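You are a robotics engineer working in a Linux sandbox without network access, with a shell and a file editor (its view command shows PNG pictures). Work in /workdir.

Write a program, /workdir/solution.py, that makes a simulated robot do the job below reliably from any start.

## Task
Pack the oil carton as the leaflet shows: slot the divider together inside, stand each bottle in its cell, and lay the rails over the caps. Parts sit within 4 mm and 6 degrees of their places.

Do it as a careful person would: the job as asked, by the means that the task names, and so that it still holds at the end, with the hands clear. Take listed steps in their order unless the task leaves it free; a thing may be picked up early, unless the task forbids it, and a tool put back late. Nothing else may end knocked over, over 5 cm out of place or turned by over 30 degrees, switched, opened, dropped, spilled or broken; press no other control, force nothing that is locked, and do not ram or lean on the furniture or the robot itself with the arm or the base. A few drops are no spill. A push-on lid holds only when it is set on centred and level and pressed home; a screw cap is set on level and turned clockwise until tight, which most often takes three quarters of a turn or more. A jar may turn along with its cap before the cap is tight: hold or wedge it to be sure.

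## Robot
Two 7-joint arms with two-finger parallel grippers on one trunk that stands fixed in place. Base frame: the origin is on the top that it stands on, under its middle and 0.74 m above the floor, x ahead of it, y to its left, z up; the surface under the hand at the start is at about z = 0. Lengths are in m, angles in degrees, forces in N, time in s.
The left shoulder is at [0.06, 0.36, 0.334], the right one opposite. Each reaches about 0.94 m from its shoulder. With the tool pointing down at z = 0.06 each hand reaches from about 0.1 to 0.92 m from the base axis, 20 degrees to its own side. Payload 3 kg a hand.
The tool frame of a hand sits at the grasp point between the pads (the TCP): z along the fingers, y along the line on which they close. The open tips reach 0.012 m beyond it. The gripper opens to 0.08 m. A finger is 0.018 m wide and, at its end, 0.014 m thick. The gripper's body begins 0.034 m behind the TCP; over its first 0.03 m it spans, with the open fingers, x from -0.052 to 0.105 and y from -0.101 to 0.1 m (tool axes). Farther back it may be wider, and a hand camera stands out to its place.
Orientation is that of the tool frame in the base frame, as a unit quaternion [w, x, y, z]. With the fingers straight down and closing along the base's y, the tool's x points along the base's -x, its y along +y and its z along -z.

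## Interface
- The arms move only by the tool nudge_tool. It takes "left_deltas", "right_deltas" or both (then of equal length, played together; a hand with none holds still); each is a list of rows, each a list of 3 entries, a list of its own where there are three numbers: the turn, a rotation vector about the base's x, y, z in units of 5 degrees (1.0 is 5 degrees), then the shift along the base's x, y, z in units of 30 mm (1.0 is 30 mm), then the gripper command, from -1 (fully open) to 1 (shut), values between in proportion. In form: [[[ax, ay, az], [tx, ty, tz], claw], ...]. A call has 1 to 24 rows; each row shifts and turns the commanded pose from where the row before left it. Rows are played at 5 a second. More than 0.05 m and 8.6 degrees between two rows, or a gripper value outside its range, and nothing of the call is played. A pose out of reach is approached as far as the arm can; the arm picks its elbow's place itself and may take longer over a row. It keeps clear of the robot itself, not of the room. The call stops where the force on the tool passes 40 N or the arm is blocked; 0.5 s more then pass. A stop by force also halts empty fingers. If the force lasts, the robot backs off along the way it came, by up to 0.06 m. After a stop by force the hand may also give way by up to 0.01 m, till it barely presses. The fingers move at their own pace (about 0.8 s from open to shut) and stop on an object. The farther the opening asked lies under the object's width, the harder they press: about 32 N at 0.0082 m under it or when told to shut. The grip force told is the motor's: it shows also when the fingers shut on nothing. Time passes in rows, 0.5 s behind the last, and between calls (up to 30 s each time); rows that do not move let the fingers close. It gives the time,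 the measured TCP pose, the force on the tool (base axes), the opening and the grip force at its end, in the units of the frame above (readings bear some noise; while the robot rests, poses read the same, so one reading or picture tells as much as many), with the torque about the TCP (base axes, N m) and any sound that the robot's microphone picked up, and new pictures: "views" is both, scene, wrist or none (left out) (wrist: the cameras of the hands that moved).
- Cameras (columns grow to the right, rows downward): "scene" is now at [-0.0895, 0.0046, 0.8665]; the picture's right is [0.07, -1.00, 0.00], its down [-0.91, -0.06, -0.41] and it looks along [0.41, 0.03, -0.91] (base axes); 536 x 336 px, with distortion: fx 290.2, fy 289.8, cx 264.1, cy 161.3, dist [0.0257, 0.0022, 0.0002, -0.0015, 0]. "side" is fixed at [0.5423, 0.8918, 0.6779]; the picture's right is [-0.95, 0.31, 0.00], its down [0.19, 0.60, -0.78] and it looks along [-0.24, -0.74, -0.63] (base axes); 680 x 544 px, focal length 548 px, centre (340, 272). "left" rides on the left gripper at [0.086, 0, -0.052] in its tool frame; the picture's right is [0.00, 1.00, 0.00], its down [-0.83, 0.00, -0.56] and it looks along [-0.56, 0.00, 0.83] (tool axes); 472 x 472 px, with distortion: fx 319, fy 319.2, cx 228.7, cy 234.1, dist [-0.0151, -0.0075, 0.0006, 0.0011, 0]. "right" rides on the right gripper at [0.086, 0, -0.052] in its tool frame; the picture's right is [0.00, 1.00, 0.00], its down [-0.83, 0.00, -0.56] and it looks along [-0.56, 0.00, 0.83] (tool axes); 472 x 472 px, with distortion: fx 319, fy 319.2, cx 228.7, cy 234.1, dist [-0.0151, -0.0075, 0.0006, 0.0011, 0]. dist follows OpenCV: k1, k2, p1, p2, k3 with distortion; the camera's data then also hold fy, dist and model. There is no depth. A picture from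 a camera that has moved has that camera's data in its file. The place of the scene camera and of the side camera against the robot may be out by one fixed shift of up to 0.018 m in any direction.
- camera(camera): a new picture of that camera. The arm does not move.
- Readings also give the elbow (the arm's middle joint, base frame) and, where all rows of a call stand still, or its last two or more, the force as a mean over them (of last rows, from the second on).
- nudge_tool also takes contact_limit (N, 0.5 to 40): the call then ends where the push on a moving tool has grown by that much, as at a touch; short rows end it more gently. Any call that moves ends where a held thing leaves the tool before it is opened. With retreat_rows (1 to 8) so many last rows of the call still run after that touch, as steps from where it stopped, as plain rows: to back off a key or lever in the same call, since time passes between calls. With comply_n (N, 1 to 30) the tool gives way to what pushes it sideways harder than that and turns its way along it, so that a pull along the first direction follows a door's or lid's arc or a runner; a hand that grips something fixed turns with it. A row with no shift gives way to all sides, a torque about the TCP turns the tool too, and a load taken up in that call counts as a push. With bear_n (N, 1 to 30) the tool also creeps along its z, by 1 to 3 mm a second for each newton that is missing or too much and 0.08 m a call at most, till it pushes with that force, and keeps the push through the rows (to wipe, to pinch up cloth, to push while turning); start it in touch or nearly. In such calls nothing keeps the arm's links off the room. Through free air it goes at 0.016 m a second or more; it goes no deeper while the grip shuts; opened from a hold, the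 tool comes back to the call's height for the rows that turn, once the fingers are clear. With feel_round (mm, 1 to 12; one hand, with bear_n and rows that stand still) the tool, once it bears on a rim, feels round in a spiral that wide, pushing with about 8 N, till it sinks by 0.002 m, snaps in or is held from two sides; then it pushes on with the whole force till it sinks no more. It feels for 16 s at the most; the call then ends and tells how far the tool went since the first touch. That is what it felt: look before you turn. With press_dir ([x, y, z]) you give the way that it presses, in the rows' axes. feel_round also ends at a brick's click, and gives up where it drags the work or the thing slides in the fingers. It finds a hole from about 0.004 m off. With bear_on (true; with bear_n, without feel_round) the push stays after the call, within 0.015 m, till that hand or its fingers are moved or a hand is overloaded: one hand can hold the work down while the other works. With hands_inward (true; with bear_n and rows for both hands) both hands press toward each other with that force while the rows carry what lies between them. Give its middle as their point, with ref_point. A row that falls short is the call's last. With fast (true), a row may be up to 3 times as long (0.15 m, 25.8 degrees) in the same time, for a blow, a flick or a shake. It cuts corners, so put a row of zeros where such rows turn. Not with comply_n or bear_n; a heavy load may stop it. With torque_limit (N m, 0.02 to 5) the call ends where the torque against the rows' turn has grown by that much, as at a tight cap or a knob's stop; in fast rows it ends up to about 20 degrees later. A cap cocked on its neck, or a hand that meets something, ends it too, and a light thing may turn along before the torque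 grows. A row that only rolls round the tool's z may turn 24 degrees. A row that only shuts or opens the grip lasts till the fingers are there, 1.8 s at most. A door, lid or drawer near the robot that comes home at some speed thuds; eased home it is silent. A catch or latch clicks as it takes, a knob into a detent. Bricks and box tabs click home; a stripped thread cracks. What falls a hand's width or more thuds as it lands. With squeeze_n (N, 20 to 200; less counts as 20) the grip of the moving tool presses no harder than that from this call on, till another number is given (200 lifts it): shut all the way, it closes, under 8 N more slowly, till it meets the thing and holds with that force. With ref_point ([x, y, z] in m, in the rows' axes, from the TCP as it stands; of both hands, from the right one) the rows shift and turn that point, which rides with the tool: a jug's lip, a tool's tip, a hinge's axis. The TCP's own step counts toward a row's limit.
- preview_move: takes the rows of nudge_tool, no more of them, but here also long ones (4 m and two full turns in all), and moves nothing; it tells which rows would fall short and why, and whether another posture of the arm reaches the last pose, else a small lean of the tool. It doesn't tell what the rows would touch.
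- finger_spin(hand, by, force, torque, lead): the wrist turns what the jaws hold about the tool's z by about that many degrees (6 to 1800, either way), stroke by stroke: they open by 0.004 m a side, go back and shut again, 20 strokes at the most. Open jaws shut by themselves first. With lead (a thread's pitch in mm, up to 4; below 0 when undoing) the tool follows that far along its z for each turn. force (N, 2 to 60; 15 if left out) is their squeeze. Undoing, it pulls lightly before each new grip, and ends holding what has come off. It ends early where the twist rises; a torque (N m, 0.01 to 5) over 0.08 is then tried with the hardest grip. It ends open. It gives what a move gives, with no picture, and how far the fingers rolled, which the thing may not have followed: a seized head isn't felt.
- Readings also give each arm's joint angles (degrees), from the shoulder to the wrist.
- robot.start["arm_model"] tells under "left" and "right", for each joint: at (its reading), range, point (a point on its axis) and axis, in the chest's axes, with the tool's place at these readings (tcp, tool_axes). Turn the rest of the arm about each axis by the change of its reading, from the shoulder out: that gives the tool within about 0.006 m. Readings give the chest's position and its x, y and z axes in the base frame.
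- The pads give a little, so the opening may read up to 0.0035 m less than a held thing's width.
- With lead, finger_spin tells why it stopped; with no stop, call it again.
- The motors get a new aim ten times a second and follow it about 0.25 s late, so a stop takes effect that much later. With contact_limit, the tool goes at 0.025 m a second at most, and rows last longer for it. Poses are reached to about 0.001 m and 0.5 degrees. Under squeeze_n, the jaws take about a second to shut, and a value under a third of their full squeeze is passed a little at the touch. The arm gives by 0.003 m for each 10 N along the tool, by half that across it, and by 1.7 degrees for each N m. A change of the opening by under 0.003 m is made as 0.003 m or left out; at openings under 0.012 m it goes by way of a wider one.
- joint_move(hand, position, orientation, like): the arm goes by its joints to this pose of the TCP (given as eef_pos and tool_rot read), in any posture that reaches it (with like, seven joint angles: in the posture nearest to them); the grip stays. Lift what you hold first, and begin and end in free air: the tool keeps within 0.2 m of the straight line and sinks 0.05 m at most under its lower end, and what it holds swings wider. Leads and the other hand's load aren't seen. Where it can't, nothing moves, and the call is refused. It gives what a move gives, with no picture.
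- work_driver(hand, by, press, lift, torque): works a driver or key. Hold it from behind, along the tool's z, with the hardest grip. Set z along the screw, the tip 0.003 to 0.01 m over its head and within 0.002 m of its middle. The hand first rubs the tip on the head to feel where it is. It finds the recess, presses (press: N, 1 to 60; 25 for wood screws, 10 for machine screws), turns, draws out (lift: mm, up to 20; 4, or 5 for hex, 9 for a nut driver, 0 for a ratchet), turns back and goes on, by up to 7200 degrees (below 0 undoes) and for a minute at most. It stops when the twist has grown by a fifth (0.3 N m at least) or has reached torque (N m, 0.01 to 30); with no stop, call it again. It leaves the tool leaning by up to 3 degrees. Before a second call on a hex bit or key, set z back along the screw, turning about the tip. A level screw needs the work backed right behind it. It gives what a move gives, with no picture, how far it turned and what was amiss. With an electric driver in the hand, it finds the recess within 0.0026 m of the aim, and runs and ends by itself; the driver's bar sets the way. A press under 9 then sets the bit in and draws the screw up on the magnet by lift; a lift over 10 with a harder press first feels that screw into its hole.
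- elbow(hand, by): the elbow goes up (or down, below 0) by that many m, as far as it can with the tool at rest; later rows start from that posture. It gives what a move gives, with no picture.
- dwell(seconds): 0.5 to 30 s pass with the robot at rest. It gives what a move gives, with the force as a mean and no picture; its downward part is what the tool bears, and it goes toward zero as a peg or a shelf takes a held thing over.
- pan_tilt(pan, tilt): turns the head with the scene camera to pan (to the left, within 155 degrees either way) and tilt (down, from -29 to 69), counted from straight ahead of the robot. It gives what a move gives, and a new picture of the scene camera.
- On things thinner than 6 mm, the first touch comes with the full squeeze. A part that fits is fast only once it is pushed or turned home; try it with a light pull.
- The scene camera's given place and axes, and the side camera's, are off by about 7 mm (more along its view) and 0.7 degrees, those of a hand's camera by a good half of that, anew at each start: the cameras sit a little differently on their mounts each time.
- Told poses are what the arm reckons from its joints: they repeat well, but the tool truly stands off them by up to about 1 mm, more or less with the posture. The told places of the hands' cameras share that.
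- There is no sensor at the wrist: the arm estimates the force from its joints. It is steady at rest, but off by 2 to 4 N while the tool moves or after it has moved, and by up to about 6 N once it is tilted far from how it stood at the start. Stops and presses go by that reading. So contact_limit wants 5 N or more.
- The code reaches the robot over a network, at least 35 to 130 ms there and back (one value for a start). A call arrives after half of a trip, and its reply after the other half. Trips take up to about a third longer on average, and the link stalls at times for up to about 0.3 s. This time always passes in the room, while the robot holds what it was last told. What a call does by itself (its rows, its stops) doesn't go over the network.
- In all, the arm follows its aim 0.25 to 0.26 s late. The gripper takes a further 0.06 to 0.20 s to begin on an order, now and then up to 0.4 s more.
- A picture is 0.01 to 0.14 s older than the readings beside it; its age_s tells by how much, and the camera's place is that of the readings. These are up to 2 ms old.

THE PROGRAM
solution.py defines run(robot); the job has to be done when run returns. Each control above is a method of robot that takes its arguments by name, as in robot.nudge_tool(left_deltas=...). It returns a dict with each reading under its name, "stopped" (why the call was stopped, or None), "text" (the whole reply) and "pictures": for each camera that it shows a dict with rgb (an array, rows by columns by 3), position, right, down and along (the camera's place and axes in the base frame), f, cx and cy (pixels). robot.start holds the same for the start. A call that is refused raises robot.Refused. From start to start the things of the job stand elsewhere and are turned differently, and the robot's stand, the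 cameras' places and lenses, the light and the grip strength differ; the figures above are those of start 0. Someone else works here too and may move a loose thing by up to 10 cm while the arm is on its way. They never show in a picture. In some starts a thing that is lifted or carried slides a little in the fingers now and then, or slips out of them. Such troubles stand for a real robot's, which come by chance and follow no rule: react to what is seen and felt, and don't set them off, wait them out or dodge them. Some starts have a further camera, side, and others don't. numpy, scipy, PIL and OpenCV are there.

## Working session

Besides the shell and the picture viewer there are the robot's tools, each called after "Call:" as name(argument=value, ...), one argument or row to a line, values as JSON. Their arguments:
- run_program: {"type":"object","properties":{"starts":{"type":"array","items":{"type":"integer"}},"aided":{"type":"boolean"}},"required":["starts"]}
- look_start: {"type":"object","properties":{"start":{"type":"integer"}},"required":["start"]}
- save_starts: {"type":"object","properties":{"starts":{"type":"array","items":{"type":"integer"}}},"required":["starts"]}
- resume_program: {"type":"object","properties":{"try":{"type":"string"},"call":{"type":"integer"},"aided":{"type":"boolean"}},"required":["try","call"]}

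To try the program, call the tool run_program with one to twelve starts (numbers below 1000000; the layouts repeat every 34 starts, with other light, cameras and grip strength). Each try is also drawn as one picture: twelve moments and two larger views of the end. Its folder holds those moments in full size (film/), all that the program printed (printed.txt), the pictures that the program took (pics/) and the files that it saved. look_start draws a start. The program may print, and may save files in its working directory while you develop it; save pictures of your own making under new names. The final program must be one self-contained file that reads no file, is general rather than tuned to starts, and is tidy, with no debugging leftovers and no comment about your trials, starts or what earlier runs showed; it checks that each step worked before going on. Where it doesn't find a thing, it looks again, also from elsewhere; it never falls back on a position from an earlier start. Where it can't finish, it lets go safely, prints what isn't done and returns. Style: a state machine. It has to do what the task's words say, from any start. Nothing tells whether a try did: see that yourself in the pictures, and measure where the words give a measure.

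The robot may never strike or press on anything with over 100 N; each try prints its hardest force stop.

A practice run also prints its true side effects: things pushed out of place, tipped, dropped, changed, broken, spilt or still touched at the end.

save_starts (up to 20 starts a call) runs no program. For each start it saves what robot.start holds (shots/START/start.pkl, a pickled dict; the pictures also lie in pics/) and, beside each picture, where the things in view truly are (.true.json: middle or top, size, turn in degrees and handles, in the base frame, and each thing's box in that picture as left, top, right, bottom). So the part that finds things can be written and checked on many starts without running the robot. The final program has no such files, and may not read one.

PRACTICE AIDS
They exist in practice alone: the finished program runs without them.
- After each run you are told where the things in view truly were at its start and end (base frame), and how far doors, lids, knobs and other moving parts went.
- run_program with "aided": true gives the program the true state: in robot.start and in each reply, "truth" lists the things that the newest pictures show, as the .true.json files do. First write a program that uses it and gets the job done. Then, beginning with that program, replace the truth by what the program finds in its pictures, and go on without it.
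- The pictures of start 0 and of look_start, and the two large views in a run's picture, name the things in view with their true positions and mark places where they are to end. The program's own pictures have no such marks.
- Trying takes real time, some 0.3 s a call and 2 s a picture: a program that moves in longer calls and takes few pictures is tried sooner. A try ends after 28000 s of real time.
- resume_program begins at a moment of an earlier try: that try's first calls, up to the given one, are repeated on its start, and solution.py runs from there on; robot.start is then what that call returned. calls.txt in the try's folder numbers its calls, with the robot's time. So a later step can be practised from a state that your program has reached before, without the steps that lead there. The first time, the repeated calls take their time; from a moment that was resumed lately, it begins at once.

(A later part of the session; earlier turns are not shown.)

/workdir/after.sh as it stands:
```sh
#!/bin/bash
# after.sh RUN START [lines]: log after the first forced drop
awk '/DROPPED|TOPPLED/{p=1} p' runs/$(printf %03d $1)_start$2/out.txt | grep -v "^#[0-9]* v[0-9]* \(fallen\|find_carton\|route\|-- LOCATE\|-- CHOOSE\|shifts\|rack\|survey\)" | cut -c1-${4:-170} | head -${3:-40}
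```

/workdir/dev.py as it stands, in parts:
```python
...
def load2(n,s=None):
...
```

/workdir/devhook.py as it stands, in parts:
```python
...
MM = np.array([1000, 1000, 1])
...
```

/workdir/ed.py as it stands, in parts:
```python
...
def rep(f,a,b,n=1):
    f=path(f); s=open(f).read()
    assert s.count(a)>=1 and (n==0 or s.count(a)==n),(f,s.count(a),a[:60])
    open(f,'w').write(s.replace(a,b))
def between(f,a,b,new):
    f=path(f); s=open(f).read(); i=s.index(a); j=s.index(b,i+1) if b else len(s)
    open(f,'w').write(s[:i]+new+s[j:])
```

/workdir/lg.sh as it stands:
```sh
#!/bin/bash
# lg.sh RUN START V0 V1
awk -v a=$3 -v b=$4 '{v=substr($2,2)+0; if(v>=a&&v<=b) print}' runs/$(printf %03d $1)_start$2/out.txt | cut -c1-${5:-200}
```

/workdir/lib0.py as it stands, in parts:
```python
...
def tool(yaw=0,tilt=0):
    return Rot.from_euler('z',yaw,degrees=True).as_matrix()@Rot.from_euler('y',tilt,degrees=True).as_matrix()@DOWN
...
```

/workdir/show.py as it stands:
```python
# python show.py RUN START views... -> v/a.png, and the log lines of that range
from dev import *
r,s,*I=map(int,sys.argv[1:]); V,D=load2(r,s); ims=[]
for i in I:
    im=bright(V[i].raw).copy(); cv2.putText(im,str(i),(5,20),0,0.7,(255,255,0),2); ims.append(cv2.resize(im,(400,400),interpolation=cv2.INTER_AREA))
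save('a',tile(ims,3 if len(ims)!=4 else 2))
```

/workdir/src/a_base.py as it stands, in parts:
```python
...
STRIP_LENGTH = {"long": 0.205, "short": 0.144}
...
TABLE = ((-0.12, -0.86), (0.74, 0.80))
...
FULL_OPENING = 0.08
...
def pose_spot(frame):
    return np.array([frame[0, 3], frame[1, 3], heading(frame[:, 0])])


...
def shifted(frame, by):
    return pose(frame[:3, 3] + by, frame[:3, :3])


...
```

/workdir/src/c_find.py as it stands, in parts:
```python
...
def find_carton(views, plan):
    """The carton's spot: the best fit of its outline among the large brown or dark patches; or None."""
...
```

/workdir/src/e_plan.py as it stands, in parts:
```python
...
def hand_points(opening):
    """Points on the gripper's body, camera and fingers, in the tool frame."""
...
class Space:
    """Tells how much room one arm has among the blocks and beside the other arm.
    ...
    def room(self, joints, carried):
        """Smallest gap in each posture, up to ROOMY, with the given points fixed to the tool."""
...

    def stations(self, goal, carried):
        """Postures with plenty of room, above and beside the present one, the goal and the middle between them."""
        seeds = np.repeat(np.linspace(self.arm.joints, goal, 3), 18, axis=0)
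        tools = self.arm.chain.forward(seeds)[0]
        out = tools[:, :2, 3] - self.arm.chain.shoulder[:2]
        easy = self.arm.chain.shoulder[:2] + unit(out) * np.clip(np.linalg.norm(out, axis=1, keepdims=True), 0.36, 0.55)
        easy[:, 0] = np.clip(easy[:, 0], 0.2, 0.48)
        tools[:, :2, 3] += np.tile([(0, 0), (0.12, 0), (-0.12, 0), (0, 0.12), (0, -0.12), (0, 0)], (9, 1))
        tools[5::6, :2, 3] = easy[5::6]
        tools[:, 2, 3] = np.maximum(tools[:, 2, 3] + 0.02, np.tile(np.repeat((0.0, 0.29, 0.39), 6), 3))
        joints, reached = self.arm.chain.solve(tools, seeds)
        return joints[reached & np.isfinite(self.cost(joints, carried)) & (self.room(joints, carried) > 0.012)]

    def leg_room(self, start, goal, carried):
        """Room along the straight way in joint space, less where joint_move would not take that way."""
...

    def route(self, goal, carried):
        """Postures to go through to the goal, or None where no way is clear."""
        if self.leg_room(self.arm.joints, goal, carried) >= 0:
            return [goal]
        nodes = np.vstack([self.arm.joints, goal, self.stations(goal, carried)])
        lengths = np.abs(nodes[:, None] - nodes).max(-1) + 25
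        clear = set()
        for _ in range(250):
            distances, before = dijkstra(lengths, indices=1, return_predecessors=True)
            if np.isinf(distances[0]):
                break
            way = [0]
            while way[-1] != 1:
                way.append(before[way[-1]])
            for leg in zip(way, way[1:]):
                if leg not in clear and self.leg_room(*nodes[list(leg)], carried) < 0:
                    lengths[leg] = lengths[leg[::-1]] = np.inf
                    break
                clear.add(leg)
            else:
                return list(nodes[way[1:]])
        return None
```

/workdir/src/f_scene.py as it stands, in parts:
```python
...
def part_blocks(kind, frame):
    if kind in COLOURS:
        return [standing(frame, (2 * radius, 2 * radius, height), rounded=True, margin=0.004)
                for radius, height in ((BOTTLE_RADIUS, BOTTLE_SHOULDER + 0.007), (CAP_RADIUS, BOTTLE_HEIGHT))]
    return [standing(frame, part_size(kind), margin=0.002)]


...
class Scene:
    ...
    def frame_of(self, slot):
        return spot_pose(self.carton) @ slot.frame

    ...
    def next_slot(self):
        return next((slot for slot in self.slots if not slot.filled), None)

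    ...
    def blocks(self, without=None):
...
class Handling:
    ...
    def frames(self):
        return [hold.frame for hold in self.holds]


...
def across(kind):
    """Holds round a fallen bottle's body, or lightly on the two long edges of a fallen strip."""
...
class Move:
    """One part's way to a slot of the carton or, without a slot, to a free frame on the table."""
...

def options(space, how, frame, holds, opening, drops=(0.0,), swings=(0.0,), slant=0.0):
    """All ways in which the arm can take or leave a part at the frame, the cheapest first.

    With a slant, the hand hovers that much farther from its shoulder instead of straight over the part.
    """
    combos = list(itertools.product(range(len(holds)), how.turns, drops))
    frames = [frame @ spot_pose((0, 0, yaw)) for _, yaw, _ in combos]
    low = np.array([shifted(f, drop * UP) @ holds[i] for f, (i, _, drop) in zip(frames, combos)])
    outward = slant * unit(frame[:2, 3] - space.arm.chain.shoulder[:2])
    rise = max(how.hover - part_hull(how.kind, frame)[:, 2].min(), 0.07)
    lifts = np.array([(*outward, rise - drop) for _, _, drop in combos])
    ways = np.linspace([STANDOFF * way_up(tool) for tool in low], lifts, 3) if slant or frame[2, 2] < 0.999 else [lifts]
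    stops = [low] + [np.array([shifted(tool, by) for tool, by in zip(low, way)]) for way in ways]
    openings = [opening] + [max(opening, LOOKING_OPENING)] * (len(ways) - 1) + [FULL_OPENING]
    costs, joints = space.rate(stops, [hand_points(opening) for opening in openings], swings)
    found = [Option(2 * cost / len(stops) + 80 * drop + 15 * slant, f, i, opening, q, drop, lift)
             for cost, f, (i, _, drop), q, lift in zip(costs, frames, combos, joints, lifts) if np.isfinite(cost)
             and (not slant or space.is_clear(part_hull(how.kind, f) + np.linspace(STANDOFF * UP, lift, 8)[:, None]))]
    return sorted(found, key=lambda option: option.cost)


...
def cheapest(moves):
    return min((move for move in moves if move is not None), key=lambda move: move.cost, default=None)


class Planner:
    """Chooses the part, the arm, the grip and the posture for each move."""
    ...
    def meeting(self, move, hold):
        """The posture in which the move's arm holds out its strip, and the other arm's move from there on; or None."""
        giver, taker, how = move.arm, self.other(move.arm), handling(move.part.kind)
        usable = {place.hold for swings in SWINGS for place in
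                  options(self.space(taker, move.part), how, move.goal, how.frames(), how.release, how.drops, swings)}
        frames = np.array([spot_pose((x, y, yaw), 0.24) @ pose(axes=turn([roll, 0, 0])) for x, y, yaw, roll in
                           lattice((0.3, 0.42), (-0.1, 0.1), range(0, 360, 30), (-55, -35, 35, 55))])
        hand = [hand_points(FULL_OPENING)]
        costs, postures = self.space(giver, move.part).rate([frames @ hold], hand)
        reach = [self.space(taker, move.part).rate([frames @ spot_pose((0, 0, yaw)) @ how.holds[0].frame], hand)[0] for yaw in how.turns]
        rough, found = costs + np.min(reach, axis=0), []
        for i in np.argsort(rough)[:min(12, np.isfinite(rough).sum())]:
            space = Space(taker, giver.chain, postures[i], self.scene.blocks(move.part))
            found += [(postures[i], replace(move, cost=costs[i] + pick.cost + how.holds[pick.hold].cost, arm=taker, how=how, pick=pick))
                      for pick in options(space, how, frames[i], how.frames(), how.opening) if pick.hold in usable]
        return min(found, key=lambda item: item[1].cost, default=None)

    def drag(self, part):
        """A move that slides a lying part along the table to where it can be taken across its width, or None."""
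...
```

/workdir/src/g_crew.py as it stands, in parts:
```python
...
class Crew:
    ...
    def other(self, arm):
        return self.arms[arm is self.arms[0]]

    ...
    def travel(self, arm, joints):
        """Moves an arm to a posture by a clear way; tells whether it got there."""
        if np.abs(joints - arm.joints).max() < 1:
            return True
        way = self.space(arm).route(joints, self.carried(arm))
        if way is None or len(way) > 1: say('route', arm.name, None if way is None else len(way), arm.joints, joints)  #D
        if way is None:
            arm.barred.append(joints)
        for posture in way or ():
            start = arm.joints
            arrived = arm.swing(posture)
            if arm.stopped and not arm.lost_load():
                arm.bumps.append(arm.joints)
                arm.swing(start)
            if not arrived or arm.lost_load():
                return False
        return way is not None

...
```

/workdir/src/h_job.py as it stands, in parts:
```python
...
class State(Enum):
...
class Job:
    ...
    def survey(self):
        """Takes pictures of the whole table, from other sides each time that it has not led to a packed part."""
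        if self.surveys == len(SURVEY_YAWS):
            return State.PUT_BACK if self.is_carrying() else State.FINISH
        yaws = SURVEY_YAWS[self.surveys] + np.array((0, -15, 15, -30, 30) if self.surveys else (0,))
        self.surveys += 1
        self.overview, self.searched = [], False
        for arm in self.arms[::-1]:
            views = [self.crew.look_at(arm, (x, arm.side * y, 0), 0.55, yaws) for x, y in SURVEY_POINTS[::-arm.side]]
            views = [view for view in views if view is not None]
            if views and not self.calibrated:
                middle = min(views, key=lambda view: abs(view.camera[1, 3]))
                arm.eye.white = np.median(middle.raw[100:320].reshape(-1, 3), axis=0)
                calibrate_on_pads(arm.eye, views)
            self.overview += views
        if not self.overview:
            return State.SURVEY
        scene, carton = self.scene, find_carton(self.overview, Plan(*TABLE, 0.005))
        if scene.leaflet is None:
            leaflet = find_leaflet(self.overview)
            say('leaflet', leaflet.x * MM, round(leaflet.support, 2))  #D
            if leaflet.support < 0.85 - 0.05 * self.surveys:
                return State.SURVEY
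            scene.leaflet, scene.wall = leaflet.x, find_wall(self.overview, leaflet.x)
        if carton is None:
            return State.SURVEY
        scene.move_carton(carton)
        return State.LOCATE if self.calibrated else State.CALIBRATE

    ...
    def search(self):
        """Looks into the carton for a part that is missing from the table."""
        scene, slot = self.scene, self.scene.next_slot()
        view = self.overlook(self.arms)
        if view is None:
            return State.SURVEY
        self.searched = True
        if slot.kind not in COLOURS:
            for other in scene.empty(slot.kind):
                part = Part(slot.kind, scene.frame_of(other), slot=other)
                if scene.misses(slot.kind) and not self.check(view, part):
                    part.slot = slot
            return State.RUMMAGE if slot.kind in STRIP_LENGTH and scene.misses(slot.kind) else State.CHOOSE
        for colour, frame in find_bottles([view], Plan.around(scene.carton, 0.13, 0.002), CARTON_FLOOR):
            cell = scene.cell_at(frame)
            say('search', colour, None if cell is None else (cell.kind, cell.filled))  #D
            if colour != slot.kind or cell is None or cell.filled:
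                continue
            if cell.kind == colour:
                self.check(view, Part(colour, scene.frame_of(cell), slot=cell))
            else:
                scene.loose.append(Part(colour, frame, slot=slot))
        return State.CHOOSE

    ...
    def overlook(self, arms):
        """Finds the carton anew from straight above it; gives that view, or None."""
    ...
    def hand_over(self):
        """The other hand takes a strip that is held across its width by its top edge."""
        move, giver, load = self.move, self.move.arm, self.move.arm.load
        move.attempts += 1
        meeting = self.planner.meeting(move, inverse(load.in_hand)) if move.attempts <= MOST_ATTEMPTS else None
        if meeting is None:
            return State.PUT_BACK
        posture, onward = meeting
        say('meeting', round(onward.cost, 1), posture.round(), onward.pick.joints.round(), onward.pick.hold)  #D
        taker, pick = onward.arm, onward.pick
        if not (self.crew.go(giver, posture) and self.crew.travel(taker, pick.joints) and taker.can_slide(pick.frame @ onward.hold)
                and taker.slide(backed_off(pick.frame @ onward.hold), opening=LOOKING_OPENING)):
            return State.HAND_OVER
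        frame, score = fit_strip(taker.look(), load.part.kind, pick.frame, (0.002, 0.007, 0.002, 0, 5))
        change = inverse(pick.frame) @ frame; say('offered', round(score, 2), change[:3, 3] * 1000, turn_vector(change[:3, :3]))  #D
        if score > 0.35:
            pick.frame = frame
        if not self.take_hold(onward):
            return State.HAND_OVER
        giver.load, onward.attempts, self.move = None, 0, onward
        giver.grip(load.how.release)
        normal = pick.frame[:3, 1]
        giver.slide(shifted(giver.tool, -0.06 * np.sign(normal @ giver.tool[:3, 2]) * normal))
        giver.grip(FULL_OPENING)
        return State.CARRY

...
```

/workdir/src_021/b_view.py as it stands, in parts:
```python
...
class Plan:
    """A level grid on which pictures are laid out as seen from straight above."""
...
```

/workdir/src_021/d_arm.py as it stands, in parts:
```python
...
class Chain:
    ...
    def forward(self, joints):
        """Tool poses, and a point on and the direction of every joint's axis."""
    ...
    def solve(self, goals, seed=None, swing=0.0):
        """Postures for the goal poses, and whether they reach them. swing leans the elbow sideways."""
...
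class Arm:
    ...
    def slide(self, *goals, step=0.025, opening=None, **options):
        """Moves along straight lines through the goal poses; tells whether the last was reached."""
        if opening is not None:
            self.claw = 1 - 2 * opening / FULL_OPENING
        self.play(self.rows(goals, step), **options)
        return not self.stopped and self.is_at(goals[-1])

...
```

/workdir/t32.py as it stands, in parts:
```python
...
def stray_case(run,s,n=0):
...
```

```bash
cd /workdir && cat > p.py <<'E'
from ed import *
rep('e_plan.py','''    def stations(self, goal, carried):
        """Postures with plenty of room, above and beside the present one, the goal and the middle between them."""
        seeds = np.repeat(np.linspace(self.arm.joints, goal, 3), 18, axis=0)''','''    def stations(self, start, goal, carried):
        """Postures with plenty of room, above and beside the start, the goal and the middle between them."""
        seeds = np.repeat(np.linspace(start, goal, 3), 18, axis=0)''')
rep('e_plan.py','''    def route(self, goal, carried):
        """Postures to go through to the goal, or None where no way is clear."""
        if self.leg_room(self.arm.joints, goal, carried) >= 0:
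            return [goal]
        nodes = np.vstack([self.arm.joints, goal, self.stations(goal, carried)])''','''    def route(self, start, goal, carried):
        """Postures to go through from the start to the goal, or None where no way is clear."""
        if self.leg_room(start, goal, carried) >= 0:
            return [goal]
        nodes = np.vstack([start, goal, self.stations(start, goal, carried)])''')
rep('g_crew.py','self.space(arm).route(joints,','self.space(arm).route(arm.joints, joints,')
rep('f_scene.py','''        return min(found, key=lambda item: item[1].cost, default=None)

''','''        found.sort(key=lambda item: item[1].cost)
        return next((item for item in found[:40] if self.can_withdraw(*item)), None)

    def can_withdraw(self, posture, onward):
        """Tells whether the arm that holds out a strip in the posture gets away once the other has taken it."""
        taker, giver, frame = onward.arm, self.other(onward.arm), onward.pick.frame
        gripping, _ = taker.chain.solve((frame @ onward.hold)[None], onward.pick.joints[None])
        away, reached = giver.chain.solve(withdrawn(giver.chain.forward(posture)[0][0], frame)[None], posture[None])
        space = Space(giver, taker.chain, gripping[0], self.scene.blocks(onward.part) + part_blocks(onward.part.kind, frame))
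        hand = hand_points(FULL_OPENING)
        return reached[0] and space.room(away, hand)[0] > 0.005 and space.route(away[0], giver.parked, hand) is not None

''')
rep('f_scene.py','''def options(space,''','''def withdrawn(tool, frame):
    """The pose of a tool that has held a strip at the frame across its width and has backed away from its face."""
    return shifted(tool, -0.06 * np.sign(frame[:3, 1] @ tool[:3, 2]) * frame[:3, 1])


def options(space,''')
rep('h_job.py','''        normal = pick.frame[:3, 1]
        giver.slide(shifted(giver.tool, -0.06 * np.sign(normal @ giver.tool[:3, 2]) * normal))
''','''        giver.slide(withdrawn(giver.tool, pick.frame))
''')
rep('h_job.py','''        """Looks into the carton for a part that is missing from the table."""
        scene, slot = self.scene, self.scene.next_slot()
        view = self.overlook(self.arms)
        if view is None:
            return State.SURVEY
        self.searched = True
''','''        """Looks into the carton for a part that is missing from the table; for a strip, every other time from all round."""
        scene, slot = self.scene, self.scene.next_slot()
        view = self.overlook(self.arms)
        if view is None:
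            return State.SURVEY
        self.searched = True
        if slot.kind in STRIP_LENGTH and self.surveys % 2 == 0:
            return State.RUMMAGE
''')
E
python p.py && time OMP_NUM_THREADS=1 python t32.py 28 49
```

```text
PROPER left 0 []
PROPER right 0 []
ACROSS left 16 [(12, 0.8), (13, 0.8), (55, 1.1), (40, 1.3), (39, 1.3), (1, 1.5), (30, 1.6), (41, 1.6)]
  meet None
  meet None
  meet None
ACROSS right 10 [(11, 1.9), (39, 2.2), (12, 2.7), (40, 3.1), (13, 3.5), (26, 3.8), (41, 3.9), (55, 4.1)]
  meet None
  meet [ 21.15   2.99   6.61 127.2   13.43 104.69  92.45]
  meet None
(<Grip.ACROSS: 2>, np.float64(5.002916759053367))
real	0m10.255s
user	0m10.009s
sys	0m0.088s
```

```bash
cd /workdir && cat > t36.py <<'E'
from t32 import *
import time
def dbg(self, posture, onward):
    taker, giver, frame = onward.arm, self.other(onward.arm), onward.pick.frame
    gripping, _ = taker.chain.solve((frame @ onward.hold)[None], onward.pick.joints[None])
    away, reached = giver.chain.solve(withdrawn(giver.chain.forward(posture)[0][0], frame)[None], posture[None])
    space = Space(giver, taker.chain, gripping[0], self.scene.blocks(onward.part) + part_blocks(onward.part.kind, frame))
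    hand = hand_points(FULL_OPENING); room=space.room(away, hand)[0]
    r=space.route(away[0], giver.parked, hand) if room>0 else None
    k=tuple(posture.round())
    if k not in seen: seen.add(k); print('   ',round(onward.cost,1),pose_spot(frame)*MM,frame[:3,2],reached[0],round(room*1000,1),r is not None)
    return False
Planner.can_withdraw=dbg
views,sc,g,arms,target=stray_case(28,49); sc.loose.append(g); pl=Planner(arms,sc); seat=sc.frame_of(sc.next_slot()); how=across(g.kind)
for arm in arms:
    for h in (12,39,13):
        seen=set(); print(arm.name,h,how.holds[h].frame[:3,3]*1000,how.holds[h].frame[:3,2],how.holds[h].frame[:3,0]); pl.meeting(Move(0,arm,g,how,None,seat),how.holds[h].frame)
E
OMP_NUM_THREADS=1 python t36.py
```

```text
left 12 [-22.46 -16.59  31.  ] [ 0.5   0.87 -0.  ] [ 0.87 -0.5   0.  ]
left 39 [-66.02 -15.47  31.  ] [ 0.26  0.97 -0.  ] [ 0.97 -0.26 -0.  ]
    5.2 [ 300. -100.  -30.] [0.41 0.71 0.57] True -13.5 False
    10.0 [ 420. -100. -150.] [ 0.41 -0.71  0.57] True 30.0 True
    10.1 [ 300. -100. -120.] [ 0.71 -0.41  0.57] True 30.0 True
left 13 [-26.06 -16.79  31.  ] [ 0.71  0.71 -0.  ] [ 0.71 -0.71  0.  ]
right 12 [-22.46 -16.59  31.  ] [ 0.5   0.87 -0.  ] [ 0.87 -0.5   0.  ]
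right 39 [-66.02 -15.47  31.  ] [ 0.26  0.97 -0.  ] [ 0.97 -0.26 -0.  ]
    1.9 [ 300. -100.  120.] [-0.5  -0.29  0.82] True 30.0 True
    2.8 [300. 100. 150.] [-0.41 -0.71  0.57] True 30.0 True
    4.5 [300. 100. 150.] [-0.29 -0.5   0.82] True 7.3 True
    6.3 [420. 100. 150.] [-0.41 -0.71  0.57] True 17.6 True
right 13 [-26.06 -16.79  31.  ] [ 0.71  0.71 -0.  ] [ 0.71 -0.71  0.  ]
```

```bash
cd /workdir && cat > p.py <<'E'
from ed import *
between('f_scene.py','''            found += [(postures[i], replace(move, cost=costs[i]''','''    def can_withdraw(''','''            onward = cheapest(replace(move, cost=costs[i] + pick.cost + how.holds[pick.hold].cost, arm=taker, how=how, pick=pick)
                              for pick in options(space, how, frames[i], how.frames(), how.opening) if pick.hold in usable)
            found += [] if onward is None else [(postures[i], onward)]
        return next((item for item in sorted(found, key=lambda item: item[1].cost) if self.can_withdraw(*item)), None)

''')
E
python p.py && time OMP_NUM_THREADS=1 python t32.py 28 49 && python build.py dev "$(cat drop2.py)"
```

```text
PROPER left 0 []
PROPER right 0 []
ACROSS left 16 [(12, 0.8), (13, 0.8), (55, 1.1), (40, 1.3), (39, 1.3), (1, 1.5), (30, 1.6), (41, 1.6)]
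  meet None
  meet None
  meet None
ACROSS right 10 [(11, 1.9), (39, 2.2), (12, 2.7), (40, 3.1), (13, 3.5), (26, 3.8), (41, 3.9), (55, 4.1)]
  meet None
  meet [ 21.15   2.99   6.61 127.2   13.43 104.69  92.45]
  meet None
(<Grip.ACROSS: 2>, np.float64(5.002916759053367))
real	0m10.256s
user	0m10.058s
sys	0m0.067s
```

Call:
run_program(
  starts=[49,42],
  aided=true,
)

```text
start 49: the program ran to its end; ended at 401 s after 242 calls; force stops 0; side effects: none; picture: runs/029_start49/film.png
truly, at the start (base frame, m): oil carton middle [0.252, 0.118, 0.038], turned -87.0 degrees; short strip middle [0.328, 0.263, 0.039], turned -180.0 degrees; short strip middle [0.328, 0.298, 0.039], turned -180.0 degrees; short strip middle [0.328, 0.333, 0.039], turned -180.0 degrees; long strip middle [0.328, 0.368, 0.039], turned -180.0 degrees; long strip middle [0.328, 0.403, 0.039], turned -180.0 degrees; blue oil bottle middle [0.172, -0.076, 0.048], turned 68.0 degrees; green oil bottle middle [0.33, -0.052, 0.048], turned 173.0 degrees; green oil bottle middle [0.436, -0.019, 0.048], turned 2.0 degrees; blue oil bottle middle [0.407, 0.109, 0.048], turned -117.0 degrees; orange oil bottle middle [0.092, -0.23, 0.048], turned -66.0 degrees; orange oil bottle middle [0.081, 0.047, 0.048], turned -86.0 degrees; orange oil bottle middle [0.11, 0.158, 0.048], turned 147.0 degrees; orange oil bottle middle [0.248, -0.232, 0.048], turned 33.0 degrees; blue oil bottle middle [0.394, -0.194, 0.048], turned 167.0 degrees; green oil bottle middle [0.147, -0.148, 0.048], turned -94.0 degrees
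truly, at the end (base frame, m): oil carton middle [0.249, 0.119, 0.038], turned -87.0 degrees; short strip middle [0.25, 0.119, 0.037], turned -177.0 degrees; short strip middle [0.252, 0.07, 0.037], turned -177.0 degrees; short strip middle [0.247, 0.168, 0.037], turned -177.0 degrees; long strip middle [0.225, 0.118, 0.037], turned -87.0 degrees; long strip middle [0.274, 0.12, 0.037], turned 93.0 degrees; blue oil bottle middle [0.172, -0.076, 0.048], turned 68.0 degrees; green oil bottle middle [0.33, -0.052, 0.048], turned 173.0 degrees; green oil bottle middle [0.436, -0.019, 0.048], turned 2.0 degrees; blue oil bottle middle [0.407, 0.109, 0.048], turned -117.0 degrees; orange oil bottle middle [0.092, -0.23, 0.048], turned -66.0 degrees; orange oil bottle middle [0.081, 0.047, 0.048], turned -86.0 degrees; orange oil bottle middle [0.11, 0.158, 0.048], turned 147.0 degrees; orange oil bottle middle [0.248, -0.232, 0.048], turned 33.0 degrees; blue oil bottle middle [0.394, -0.194, 0.048], turned 167.0 degrees; green oil bottle middle [0.147, -0.148, 0.048], turned -94.0 degrees
Not packed: blue, blue, blue, blue, green, green, green, green, orange, orange, orange, orange, rail, rail, rail

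start 42: the program ran to its end; ended at 305 s after 202 calls; force stops 0; side effects: none; picture: runs/029_start42/film.png
truly, at the start (base frame, m): oil carton middle [0.314, 0.02, 0.038], turned -90.0 degrees; short strip middle [0.297, 0.163, 0.039], turned 180.0 degrees; short strip middle [0.298, 0.198, 0.039], turned 180.0 degrees; short strip middle [0.298, 0.233, 0.039], turned 180.0 degrees; long strip middle [0.298, 0.268, 0.039], turned 180.0 degrees; long strip middle [0.298, 0.303, 0.039], turned 180.0 degrees; blue oil bottle middle [0.44, 0.059, 0.048], turned -42.0 degrees; green oil bottle middle [0.193, 0.002, 0.048], turned 111.0 degrees; green oil bottle middle [0.245, -0.44, 0.048], turned -117.0 degrees; blue oil bottle middle [0.278, -0.229, 0.048], turned 94.0 degrees; orange oil bottle middle [0.15, -0.168, 0.048], turned 169.0 degrees; orange oil bottle middle [0.135, -0.074, 0.048], turned 110.0 degrees; orange oil bottle middle [0.238, -0.15, 0.048], turned -57.0 degrees; orange oil bottle middle [0.556, -0.287, 0.048], turned 49.0 degrees; blue oil bottle middle [0.361, -0.293, 0.048], turned 78.0 degrees; green oil bottle middle [0.34, -0.137, 0.048], turned -157.0 degrees
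truly, at the end (base frame, m): oil carton middle [0.314, 0.021, 0.038], turned -90.0 degrees; short strip middle [0.297, 0.163, 0.039], turned 180.0 degrees; short strip middle [0.314, 0.045, 0.07], turned -178.0 degrees; short strip middle [0.298, 0.233, 0.039], turned 180.0 degrees; long strip middle [0.339, 0.02, 0.037], turned 90.0 degrees; long strip middle [0.29, 0.021, 0.037], turned -90.0 degrees; blue oil bottle middle [0.44, 0.059, 0.048], turned -42.0 degrees; green oil bottle middle [0.193, 0.002, 0.048], turned 111.0 degrees; green oil bottle middle [0.245, -0.44, 0.048], turned -117.0 degrees; blue oil bottle middle [0.278, -0.229, 0.048], turned 94.0 degrees; orange oil bottle middle [0.15, -0.168, 0.048], turned 169.0 degrees; orange oil bottle middle [0.135, -0.074, 0.048], turned 110.0 degrees; orange oil bottle middle [0.238, -0.15, 0.048], turned -57.0 degrees; orange oil bottle middle [0.556, -0.287, 0.048], turned 49.0 degrees; blue oil bottle middle [0.361, -0.293, 0.048], turned 78.0 degrees; green oil bottle middle [0.34, -0.137, 0.048], turned -157.0 degrees
Not packed: short, short, short, blue, blue, blue, blue, green, green, green, green, orange, orange, orange, orange, rail, rail, rail
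```

```bash
cd /workdir && ./after.sh 29 42 70 200
```

```text
#82 v24 DROPPED 2 0.68 [314.3  20.8 170.2]
#82 v24 -- LOST
#82 v24 LOST short [314.3  20.8 170.2] 0.0125
#86 v26 -- SURVEY
#99 v32 -- SURVEY
#113 v38 -- SURVEY
#127 v44 -- SURVEY
#141 v50 -- SURVEY
#155 v56 -- SURVEY
#169 v62 -- SURVEY
#185 v69 -- SEARCH
#188 v70 overlook [1.39 0.99 1.68] 0.34 0.21
#188 v70 -- SURVEY
#201 v76 -- SURVEY
#201 v76 -- FINISH
#202 v76 END cpu 35 MB 327 time [305.1]
```

```bash
cd /workdir && ./lg.sh 29 42 26 80 | head -40; python show.py 29 42 27 28 29 30 31 70; grep -n "def find_carton" -B2 -A45 src/c_find.py
```

```text
#86 v26 -- SURVEY
#99 v32 find_carton [ 0.31 -0.09 90.31] 0.42
#99 v32 -- SURVEY
#113 v38 find_carton [ 0.31 -0.09 90.29] 0.45
#113 v38 -- SURVEY
#127 v44 find_carton [ 0.31 -0.09 90.25] 0.43
#127 v44 -- SURVEY
#141 v50 find_carton [ 0.31 -0.09 90.2 ] 0.44
#141 v50 -- SURVEY
#155 v56 find_carton [ 0.31 -0.09 90.24] 0.43
#155 v56 -- SURVEY
#169 v62 find_carton [  0.28  -0.01 180.19] 0.42
#169 v62 -- SURVEY
#183 v68 find_carton [ 0.31 -0.1  90.14] 0.46
#183 v68 -- LOCATE
#183 v68 fallen orange [408. 564.  60.] 0.55 2 0.22
#183 v68 fallen orange [356. 480. 240.] 0.54 2 0.31
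#183 v68 fallen orange [ 360. -356.    0.] 0.51 3 0.27
#183 v68 fallen orange [312. 392. 168.] 0.51 3 0.27
#183 v68 fallen orange [ 260. -364.    0.] 0.51 3 0.16
#183 v68 fallen orange [408. 376. 348.] 0.48 3 0.23
#183 v68 fallen orange [ 568. -272.  228.] 0.44 2 0.31
#185 v69 rack [298.49 232.91  -0.3 ] 0.8876
#185 v69 survey [314.6  -95.44  90.14] [298.49 232.91  -0.3 ] [0.5  0.01 3.78] 0.75 bbbbgggoooorrrss
#185 v69 -- CHOOSE
#185 v69 -- SEARCH
#188 v70 find_carton [ 0.32 -0.09 91.29] 0.35
#188 v70 overlook [1.39 0.99 1.68] 0.34 0.21
#188 v70 -- SURVEY
#201 v76 find_carton [  0.28  -0.01 180.2 ] 0.42
#201 v76 -- SURVEY
#201 v76 -- FINISH
#202 v76 END cpu 35 MB 327 time [305.1]
240-
241-
242:def find_carton(views, plan):
243-    """The carton's spot: the best fit of its outline among the large brown or dark patches; or None."""
244-    spots = []
245-    for feature in (View.brown, View.solid):
246-        patches, shown = blend(plan, views, feature, CARTON[2] * 0.8)
247-        patches = np.where(shown, patches, 0.5)
248-
249-        def score_at(yaw):
250-            u, v = plan.kernel(0.16, yaw)
251-            body = inside(u, v, *CARTON[:2])
252-            return plan.mean(patches, body) - plan.mean(patches, inside(u, v, *CARTON[:2] + 0.04) & ~body)
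253-
254-        spots += [spot for spot, _ in best_turned(plan, range(0, 180, 5), score_at, 0.25, 0.03, 4)]
255-    found = []
256-    for spot in spots:
257-        seeing = [view for view in views if view.sees(apply(spot_pose(spot), box_corners(CARTON))).mean() > 0.45]
258-        if seeing:
259-            spot = fit_carton(seeing, spot, (24, 16, 10, 6, 3), (0.03, 0.03, 10)).x
260-            found.append((spot, np.mean([fit_carton([view], spot).support for view in seeing])))
261-    spot, support = max(found, key=lambda item: item[1], default=(None, 0))
262-    say('find_carton', spot, round(support, 2))  #D
263-    return spot if support > 0.45 else None
264-
265-
266-def cleared(view, image, hulls):
267-    """The image with nothing left where the convex bodies show."""
268-    mask = np.ones_like(image)
269-    for hull in hulls:
270-        view.hide(hull, mask)
271-    return image * mask
272-
273-
274-def find_rails(views, plan, known):
275-    """Frames of rails that lie on the table, away from the known things' hulls, the surest first."""
276-    card, shown = blend(plan, views, lambda v: cleared(v, np.clip(v.tint("card") / 0.6, 0, 1) * v.brown(), known), RAIL[2])
277-    card = np.where(shown, card, 0.5)
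278-
279-    def score_at(yaw):
280-        u, v = plan.kernel(0.115, yaw)
281-        top = inside(u, v, *RAIL[:2] - 0.003)
282-        halo = inside(u, v, *RAIL[:2] + 0.03) & ~inside(u, v, *RAIL[:2] + 0.008)
283-        return plan.mean(card, top) - plan.mean(card, halo)
284-
285-    found = []
286-    for spot, score in best_turned(plan, range(0, 180, 3), score_at, 0.5, 0.04, 12):
287-        seeing = [view for view in views if view.sees(apply(spot_pose(spot), box_corners(RAIL))).mean() > 0.45]
```

View /workdir/v/a.png

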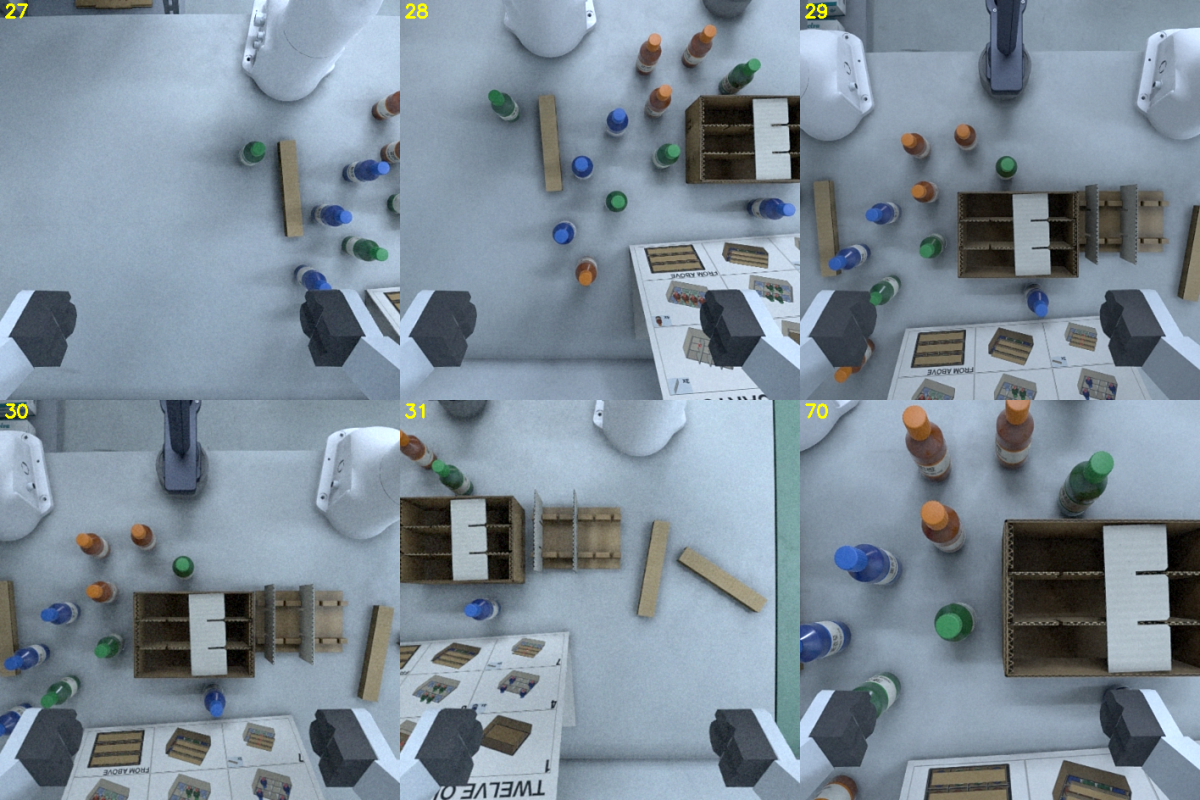

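```bash
cd /workdir && cat > p.py <<'E'
from ed import *
rep('c_find.py','''def find_carton(views, plan):
    """The carton's spot: the best fit of its outline among the large brown or dark patches; or None."""
    spots = []
''','''def find_carton(views, plan, last_seen=None):
    """The carton's spot: the best fit of its outline where it was last seen or at a large brown or dark patch; or None."""
    spots = [] if last_seen is None else [last_seen]
''')
rep('h_job.py','''        scene, carton = self.scene, find_carton(self.overview, Plan(*TABLE, 0.005))
''','''        scene, carton = self.scene, find_carton(self.overview, Plan(*TABLE, 0.005), self.scene.carton)
''')
E
python p.py && cat > t.py <<'E'
from dev import *
V,D=load2(29,42)
def say(*a): print(*a)
import dev; dev.say=say
print(find_carton([V[i] for i in range(27,33)],Plan(*TABLE,0.005),D['views'][26]['carton']))
E
OMP_NUM_THREADS=1 python t.py; python build.py dev "$(cat drop2.py)"
```

```text
find_carton [ 0.31  0.02 90.18] 0.86
[ 0.31  0.02 90.18]
```

Call:
run_program(
  starts=[42,76,110],
  aided=true,
)

```text
start 42: the program ran to its end; ended at 217 s after 148 calls; force stops 0; side effects: none; picture: runs/030_start42/film.png
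truly, at the start (base frame, m): oil carton middle [0.314, 0.02, 0.038], turned -90.0 degrees; short strip middle [0.297, 0.163, 0.039], turned 180.0 degrees; short strip middle [0.298, 0.198, 0.039], turned 180.0 degrees; short strip middle [0.298, 0.233, 0.039], turned 180.0 degrees; long strip middle [0.298, 0.268, 0.039], turned 180.0 degrees; long strip middle [0.298, 0.303, 0.039], turned 180.0 degrees; blue oil bottle middle [0.44, 0.059, 0.048], turned -42.0 degrees; green oil bottle middle [0.193, 0.002, 0.048], turned 111.0 degrees; green oil bottle middle [0.245, -0.44, 0.048], turned -117.0 degrees; blue oil bottle middle [0.278, -0.229, 0.048], turned 94.0 degrees; orange oil bottle middle [0.15, -0.168, 0.048], turned 169.0 degrees; orange oil bottle middle [0.135, -0.074, 0.048], turned 110.0 degrees; orange oil bottle middle [0.238, -0.15, 0.048], turned -57.0 degrees; orange oil bottle middle [0.556, -0.287, 0.048], turned 49.0 degrees; blue oil bottle middle [0.361, -0.293, 0.048], turned 78.0 degrees; green oil bottle middle [0.34, -0.137, 0.048], turned -157.0 degrees
truly, at the end (base frame, m): oil carton middle [0.314, 0.019, 0.038], turned -90.0 degrees; short strip middle [0.314, -0.03, 0.037], turned -179.0 degrees; short strip middle [0.313, 0.068, 0.037], turned 180.0 degrees; short strip middle [0.314, 0.019, 0.037], turned -180.0 degrees; long strip middle [0.338, 0.019, 0.037], turned 90.0 degrees; long strip middle [0.289, 0.019, 0.037], turned -89.0 degrees; blue oil bottle middle [0.44, 0.059, 0.048], turned -42.0 degrees; green oil bottle middle [0.193, 0.002, 0.048], turned 111.0 degrees; green oil bottle middle [0.245, -0.44, 0.048], turned -117.0 degrees; blue oil bottle middle [0.278, -0.229, 0.048], turned 94.0 degrees; orange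 oil bottle middle [0.15, -0.168, 0.048], turned 169.0 degrees; orange oil bottle middle [0.135, -0.074, 0.048], turned 110.0 degrees; orange oil bottle middle [0.238, -0.15, 0.048], turned -57.0 degrees; orange oil bottle middle [0.556, -0.287, 0.048], turned 49.0 degrees; blue oil bottle middle [0.361, -0.293, 0.048], turned 78.0 degrees; green oil bottle middle [0.34, -0.137, 0.048], turned -157.0 degrees
Not packed: blue, blue, blue, blue, green, green, green, green, orange, orange, orange, orange, rail, rail, rail

start 76: the program ran to its end; ended at 474 s after 284 calls; force stops 0; side effects: none; picture: runs/030_start76/film.png
truly, at the start (base frame, m): oil carton middle [0.314, 0.02, 0.038], turned -90.0 degrees; short strip middle [0.297, 0.163, 0.039], turned 180.0 degrees; short strip middle [0.298, 0.198, 0.039], turned 180.0 degrees; short strip middle [0.298, 0.233, 0.039], turned 180.0 degrees; long strip middle [0.298, 0.268, 0.039], turned 180.0 degrees; long strip middle [0.298, 0.303, 0.039], turned 180.0 degrees; blue oil bottle middle [0.44, 0.059, 0.048], turned -42.0 degrees; green oil bottle middle [0.193, 0.002, 0.048], turned 111.0 degrees; green oil bottle middle [0.245, -0.44, 0.048], turned -117.0 degrees; blue oil bottle middle [0.278, -0.229, 0.048], turned 94.0 degrees; orange oil bottle middle [0.15, -0.168, 0.048], turned 169.0 degrees; orange oil bottle middle [0.135, -0.074, 0.048], turned 110.0 degrees; orange oil bottle middle [0.238, -0.15, 0.048], turned -57.0 degrees; orange oil bottle middle [0.556, -0.287, 0.048], turned 49.0 degrees; blue oil bottle middle [0.361, -0.293, 0.048], turned 78.0 degrees; green oil bottle middle [0.34, -0.137, 0.048], turned -157.0 degrees
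truly, at the end (base frame, m): oil carton middle [0.313, 0.019, 0.038], turned -90.0 degrees; short strip middle [0.299, 0.157, 0.039], turned -179.0 degrees; short strip middle [0.313, 0.019, 0.037], turned -180.0 degrees; short strip middle [0.298, 0.225, 0.039], turned -179.0 degrees; long strip middle [0.338, 0.019, 0.037], turned 90.0 degrees; long strip middle [0.289, 0.019, 0.037], turned -90.0 degrees; blue oil bottle middle [0.44, 0.059, 0.048], turned -42.0 degrees; green oil bottle middle [0.193, 0.002, 0.048], turned 111.0 degrees; green oil bottle middle [0.245, -0.44, 0.048], turned -117.0 degrees; blue oil bottle middle [0.278, -0.229, 0.048], turned 94.0 degrees; orange oil bottle middle [0.15, -0.168, 0.048], turned 169.0 degrees; orange oil bottle middle [0.135, -0.074, 0.048], turned 110.0 degrees; orange oil bottle middle [0.238, -0.15, 0.048], turned -57.0 degrees; orange oil bottle middle [0.556, -0.287, 0.048], turned 49.0 degrees; blue oil bottle middle [0.361, -0.293, 0.048], turned 78.0 degrees; green oil bottle middle [0.34, -0.137, 0.048], turned -157.0 degrees
Not packed: short, short, blue, blue, blue, blue, green, green, green, green, orange, orange, orange, orange, rail, rail, rail

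start 110: the program ran to its end; ended at 256 s after 178 calls; force stops 0; side effects: none; picture: runs/030_start110/film.png
truly, at the start (base frame, m): oil carton middle [0.314, 0.02, 0.038], turned -90.0 degrees; short strip middle [0.297, 0.163, 0.039], turned 180.0 degrees; short strip middle [0.298, 0.198, 0.039], turned 180.0 degrees; short strip middle [0.298, 0.233, 0.039], turned 180.0 degrees; long strip middle [0.298, 0.268, 0.039], turned 180.0 degrees; long strip middle [0.298, 0.303, 0.039], turned 180.0 degrees; blue oil bottle middle [0.44, 0.059, 0.048], turned -42.0 degrees; green oil bottle middle [0.193, 0.002, 0.048], turned 111.0 degrees; green oil bottle middle [0.245, -0.44, 0.048], turned -117.0 degrees; blue oil bottle middle [0.278, -0.229, 0.048], turned 94.0 degrees; orange oil bottle middle [0.15, -0.168, 0.048], turned 169.0 degrees; orange oil bottle middle [0.135, -0.074, 0.048], turned 110.0 degrees; orange oil bottle middle [0.238, -0.15, 0.048], turned -57.0 degrees; orange oil bottle middle [0.556, -0.287, 0.048], turned 49.0 degrees; blue oil bottle middle [0.361, -0.293, 0.048], turned 78.0 degrees; green oil bottle middle [0.34, -0.137, 0.048], turned -157.0 degrees
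truly, at the end (base frame, m): oil carton middle [0.311, 0.02, 0.038], turned -90.0 degrees; short strip middle [0.311, 0.068, 0.037], turned -180.0 degrees; short strip middle [0.311, 0.02, 0.037], turned 180.0 degrees; short strip middle [0.311, -0.029, 0.037], turned -180.0 degrees; long strip middle [0.336, 0.02, 0.037], turned 90.0 degrees; long strip middle [0.287, 0.02, 0.037], turned -90.0 degrees; blue oil bottle middle [0.44, 0.059, 0.048], turned -42.0 degrees; green oil bottle middle [0.193, 0.002, 0.048], turned 111.0 degrees; green oil bottle middle [0.245, -0.44, 0.048], turned -117.0 degrees; blue oil bottle middle [0.278, -0.229, 0.048], turned 94.0 degrees; orange oil bottle middle [0.15, -0.168, 0.048], turned 169.0 degrees; orange oil bottle middle [0.135, -0.074, 0.048], turned 110.0 degrees; orange oil bottle middle [0.238, -0.15, 0.048], turned -57.0 degrees; orange oil bottle middle [0.556, -0.287, 0.048], turned 49.0 degrees; blue oil bottle middle [0.361, -0.293, 0.048], turned 78.0 degrees; green oil bottle middle [0.34, -0.137, 0.048], turned -157.0 degrees
Not packed: blue, blue, blue, blue, green, green, green, green, orange, orange, orange, orange, rail, rail, rail
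```

```bash
cd /workdir && ./after.sh 30 42 26 160; echo; ./after.sh 30 76 50 160; echo;  ./after.sh 30 110 16 160
```

```text
#82 v24 DROPPED 2 0.68 [313.7  19.5 170.7]
#82 v24 -- LOST
#82 v24 LOST short [313.7  19.5 170.7] 0.0125
#86 v26 -- SURVEY
#101 v33 -- SEARCH
#103 v34 overlook [0.79 0.09 0.05] 0.87 0.7
#103 v34 sight short -0.01 [-20.22  -0.    29.6 ] [ 0.   17.15 -0.  ]
#103 v34 sight short -0.03 [-12.78  -0.52  -5.06] [-0.  15.7 -0. ]
#103 v34 sight short 0.91 [1.29 2.45 0.2 ] [ 0.   -1.35 -0.  ]
#103 v34 plan short right 3.6 PROPER hold 0 [298.49 233.61] [ 52.  30.  14. 101.   8.  56.  61.] slot
#108 v35 sight short 0.95 [-0.37 -0.31  0.  ] [ 0.    0.   -0.06]
#110 v36 sight short 0.92 [ 0.07 -0.22  0.  ] [0.   0.   0.06]
#113 v36 grip [ 0.55 -0.19 -0.58] 0.0026
#117 v37 -- INSERT
#118 v38 held 0.99 [-0.15  0.    0.02] [0.   0.09 0.  ] 2.6
#118 v38 carton True [-0.59  0.03 -0.24] 0.94 0.84 [-0.6   0.04 -0.25] 0.93
#122 v39 held 0.98 [ 0.03  0.   -0.  ] [ 0.   -0.02  0.  ] 2.6
#122 v39 at seat [0.18 0.64 1.68] [-0.08  0.05  0.12]
#126 v40 carton True [-0.46 -0.15  0.02] 1.0 0.92 [-0.47 -0.16  0.02] 1.0
#126 v40 sight short 0.97 [ 0.48 -0.13 -0.56] [-0.   -0.15  0.  ]
#126 v40 plan short right 5.4 PROPER hold 2 [298.13 163.61] [ 48.  20.  15. 116.  10.  53.  56.] slot
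#129 v41 sight short 0.95 [-0.59 -0.57  0.  ] [0.   0.   0.03]
#131 v42 sight short 0.96 [0.01 0.09 0.  ] [ 0.    0.   -0.13]
#134 v42 grip [0.14 0.47 0.04] 0.0023
#138 v43 -- INSERT
#139 v44 held 0.98 [-0.09  0.    0.  ] [0.   0.07 0.  ] 2.3

#37 v12 DROPPED early 0 5
#37 v12 -- LOST
#37 v12 LOST long [298.4 267.9 177.3] 0.0126
#41 v14 -- SURVEY
#57 v21 -- SEARCH
#59 v22 overlook [ 0.17  0.11 -0.01] 0.87 0.67
#59 v22 -- RUMMAGE
#69 v27 stray 5 0.21 (array([296.98, 267.81,  42.36]), array([0.01, 0.08, 1.  ]))
#69 v27 plan long left 6.6 PROPER hold 10 [296.62 265.21] [ 10. -23.   5. 165.  14.  61.   4.] slot
#72 v28 plate [0.13] 0.2531
#74 v29 plate [0.11] 0.2449
#77 v29 grip [ 0.17  0.43 -0.12] 0.0024
#81 v30 -- INSERT
#82 v31 held 0.49 [ 0.4   0.   -2.82] [ 0.  -1.2  0. ] 2.4
#82 v31 carton True [0.1  0.07 0.09] 0.97 0.79 [0.11 0.09 0.09] 0.97
#85 v31 NOTE nudge_tool {'stopped': "stopped in row 6 (left hand): the force on the tool changed by as much as was asked; the commanded pose now lies on the row
#87 v32 held 0.54 [ 0.68  0.   -7.75] [-0.   -1.45  0.  ] 2.4
#87 v32 at seat [0.55 0.75 0.21] [ 0.25 -0.42 -0.02]
#91 v33 carton True [ 0.36  0.01 -0.1 ] 0.8 0.58 [ 0.37  0.01 -0.11] 0.8
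#91 v33 sight long 0.9 [ 0.68 -0.57  0.25] [-0.  -0.3  0. ]
#91 v33 plan long right 4.8 PROPER hold 0 [298.47 302.91] [57. 41. 13. 82.  6. 63. 65.] slot
#96 v34 sight long 0.81 [-0.47 -5.57  0.  ] [0.   0.   1.13]
#98 v35 sight long 0.66 [0.48 0.04 0.  ] [ 0.    0.   -0.12]
#101 v35 grip [-0.16 -0.8   0.06] 0.0024
#105 v36 -- INSERT
#106 v37 held 0.97 [ 0.08  0.   -0.02] [ 0.   -0.02  0.  ] 2.4
#106 v37 carton True [0.2  0.33 0.13] 0.94 0.86 [0.2  0.34 0.13] 0.94
#110 v38 held 0.96 [-0.08  0.    0.05] [0.   0.07 0.  ] 2.4
#110 v38 at seat [-0.1   0.31  9.66] [-0.04  0.31  0.03]
#114 v39 carton True [ 0.02 -1.6   0.11] 0.78 0.56 [ 0.02 -1.67  0.12] 0.78
#114 v39 sight long 0.89 [ 1.04 -0.35  0.25] [ 0.  -0.1  0. ]
#114 v39 plan short right 3.8 PROPER hold 0 [297.74 197.91] [ 50.  25.  15. 109.   9.  53.  59.] slot
#117 v40 sight short 0.9 [ 0.96 -5.71  0.  ] [0. 0. 1.]
#119 v41 sight short 0.93 [ 0.79 -0.04  0.  ] [0.   0.   0.06]
#122 v41 grip [-0.07  0.24  0.08] 0.0024
#126 v42 -- INSERT
#127 v43 held 0.99 [-0.03  0.   -0.02] [0.   0.02 0.  ] 2.4
#127 v43 carton True [-0.42  0.32 -0.06] 0.79 0.56 [-0.43  0.33 -0.06] 0.79
#131 v44 held 0.99 [-0.09  0.    0.  ] [0.   0.07 0.  ] 2.4
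#131 v44 at seat [ 0.14 -0.2   0.7 ] [ 0.1  -0.1  -0.05]
#135 v45 carton True [-0.79  0.04  0.02] 0.81 0.51 [-0.8   0.04  0.02] 0.8
#135 v45 sight short 0.96 [ 0.37 -0.96 -0.19] [ 0.  -0.3  0. ]
#135 v45 plan short right 5.4 PROPER hold 2 [297.99 232.91] [ 52.  29.  14. 101.   8.  57.  61.] slot
#138 v46 sight short -0.2 [6.29 0.31 0.  ] [0. 0. 0.]
#139 v46 -- SURVEY
#157 v54 -- SURVEY
#175 v62 -- SURVEY
#193 v70 -- SURVEY
#211 v78 -- SURVEY
#229 v86 -- SURVEY

#124 v36 DROPPED 4 0.53 [311.8  69.2 176.7]
#124 v36 -- LOST
#124 v36 LOST short [311.8  69.2 176.7] 0.0125
#128 v38 -- SURVEY
#141 v44 -- SEARCH
#143 v45 overlook [ 0.23 -0.36 -0.07] 0.93 0.84
#143 v45 sight short 0.03 [-16.88  -2.1   26.46] [ 0.   15.15 -0.  ]
#143 v45 -- RUMMAGE
#153 v50 stray 5 0.22 (array([312.87,  98.4 ,  61.43]), array([0.02, 0.08, 1.  ]))
#153 v50 plan short right 6.1 PROPER hold 5 [312.12  95.79] [ 46.  13.  14. 125.   3.  52.  58.] slot
#158 v51 plate [0.16] 0.2813
#160 v52 plate [0.14] 0.2616
#163 v52 grip [-0.25 -0.67  0.44] 0.0026
#167 v53 -- INSERT
#168 v54 held 0.77 [0.03 0.   5.58] [ 0.  -2.1 -0. ] 2.6
#168 v54 carton True [0.16 0.29 0.07] 0.96 0.83 [0.17 0.31 0.07] 0.96
```

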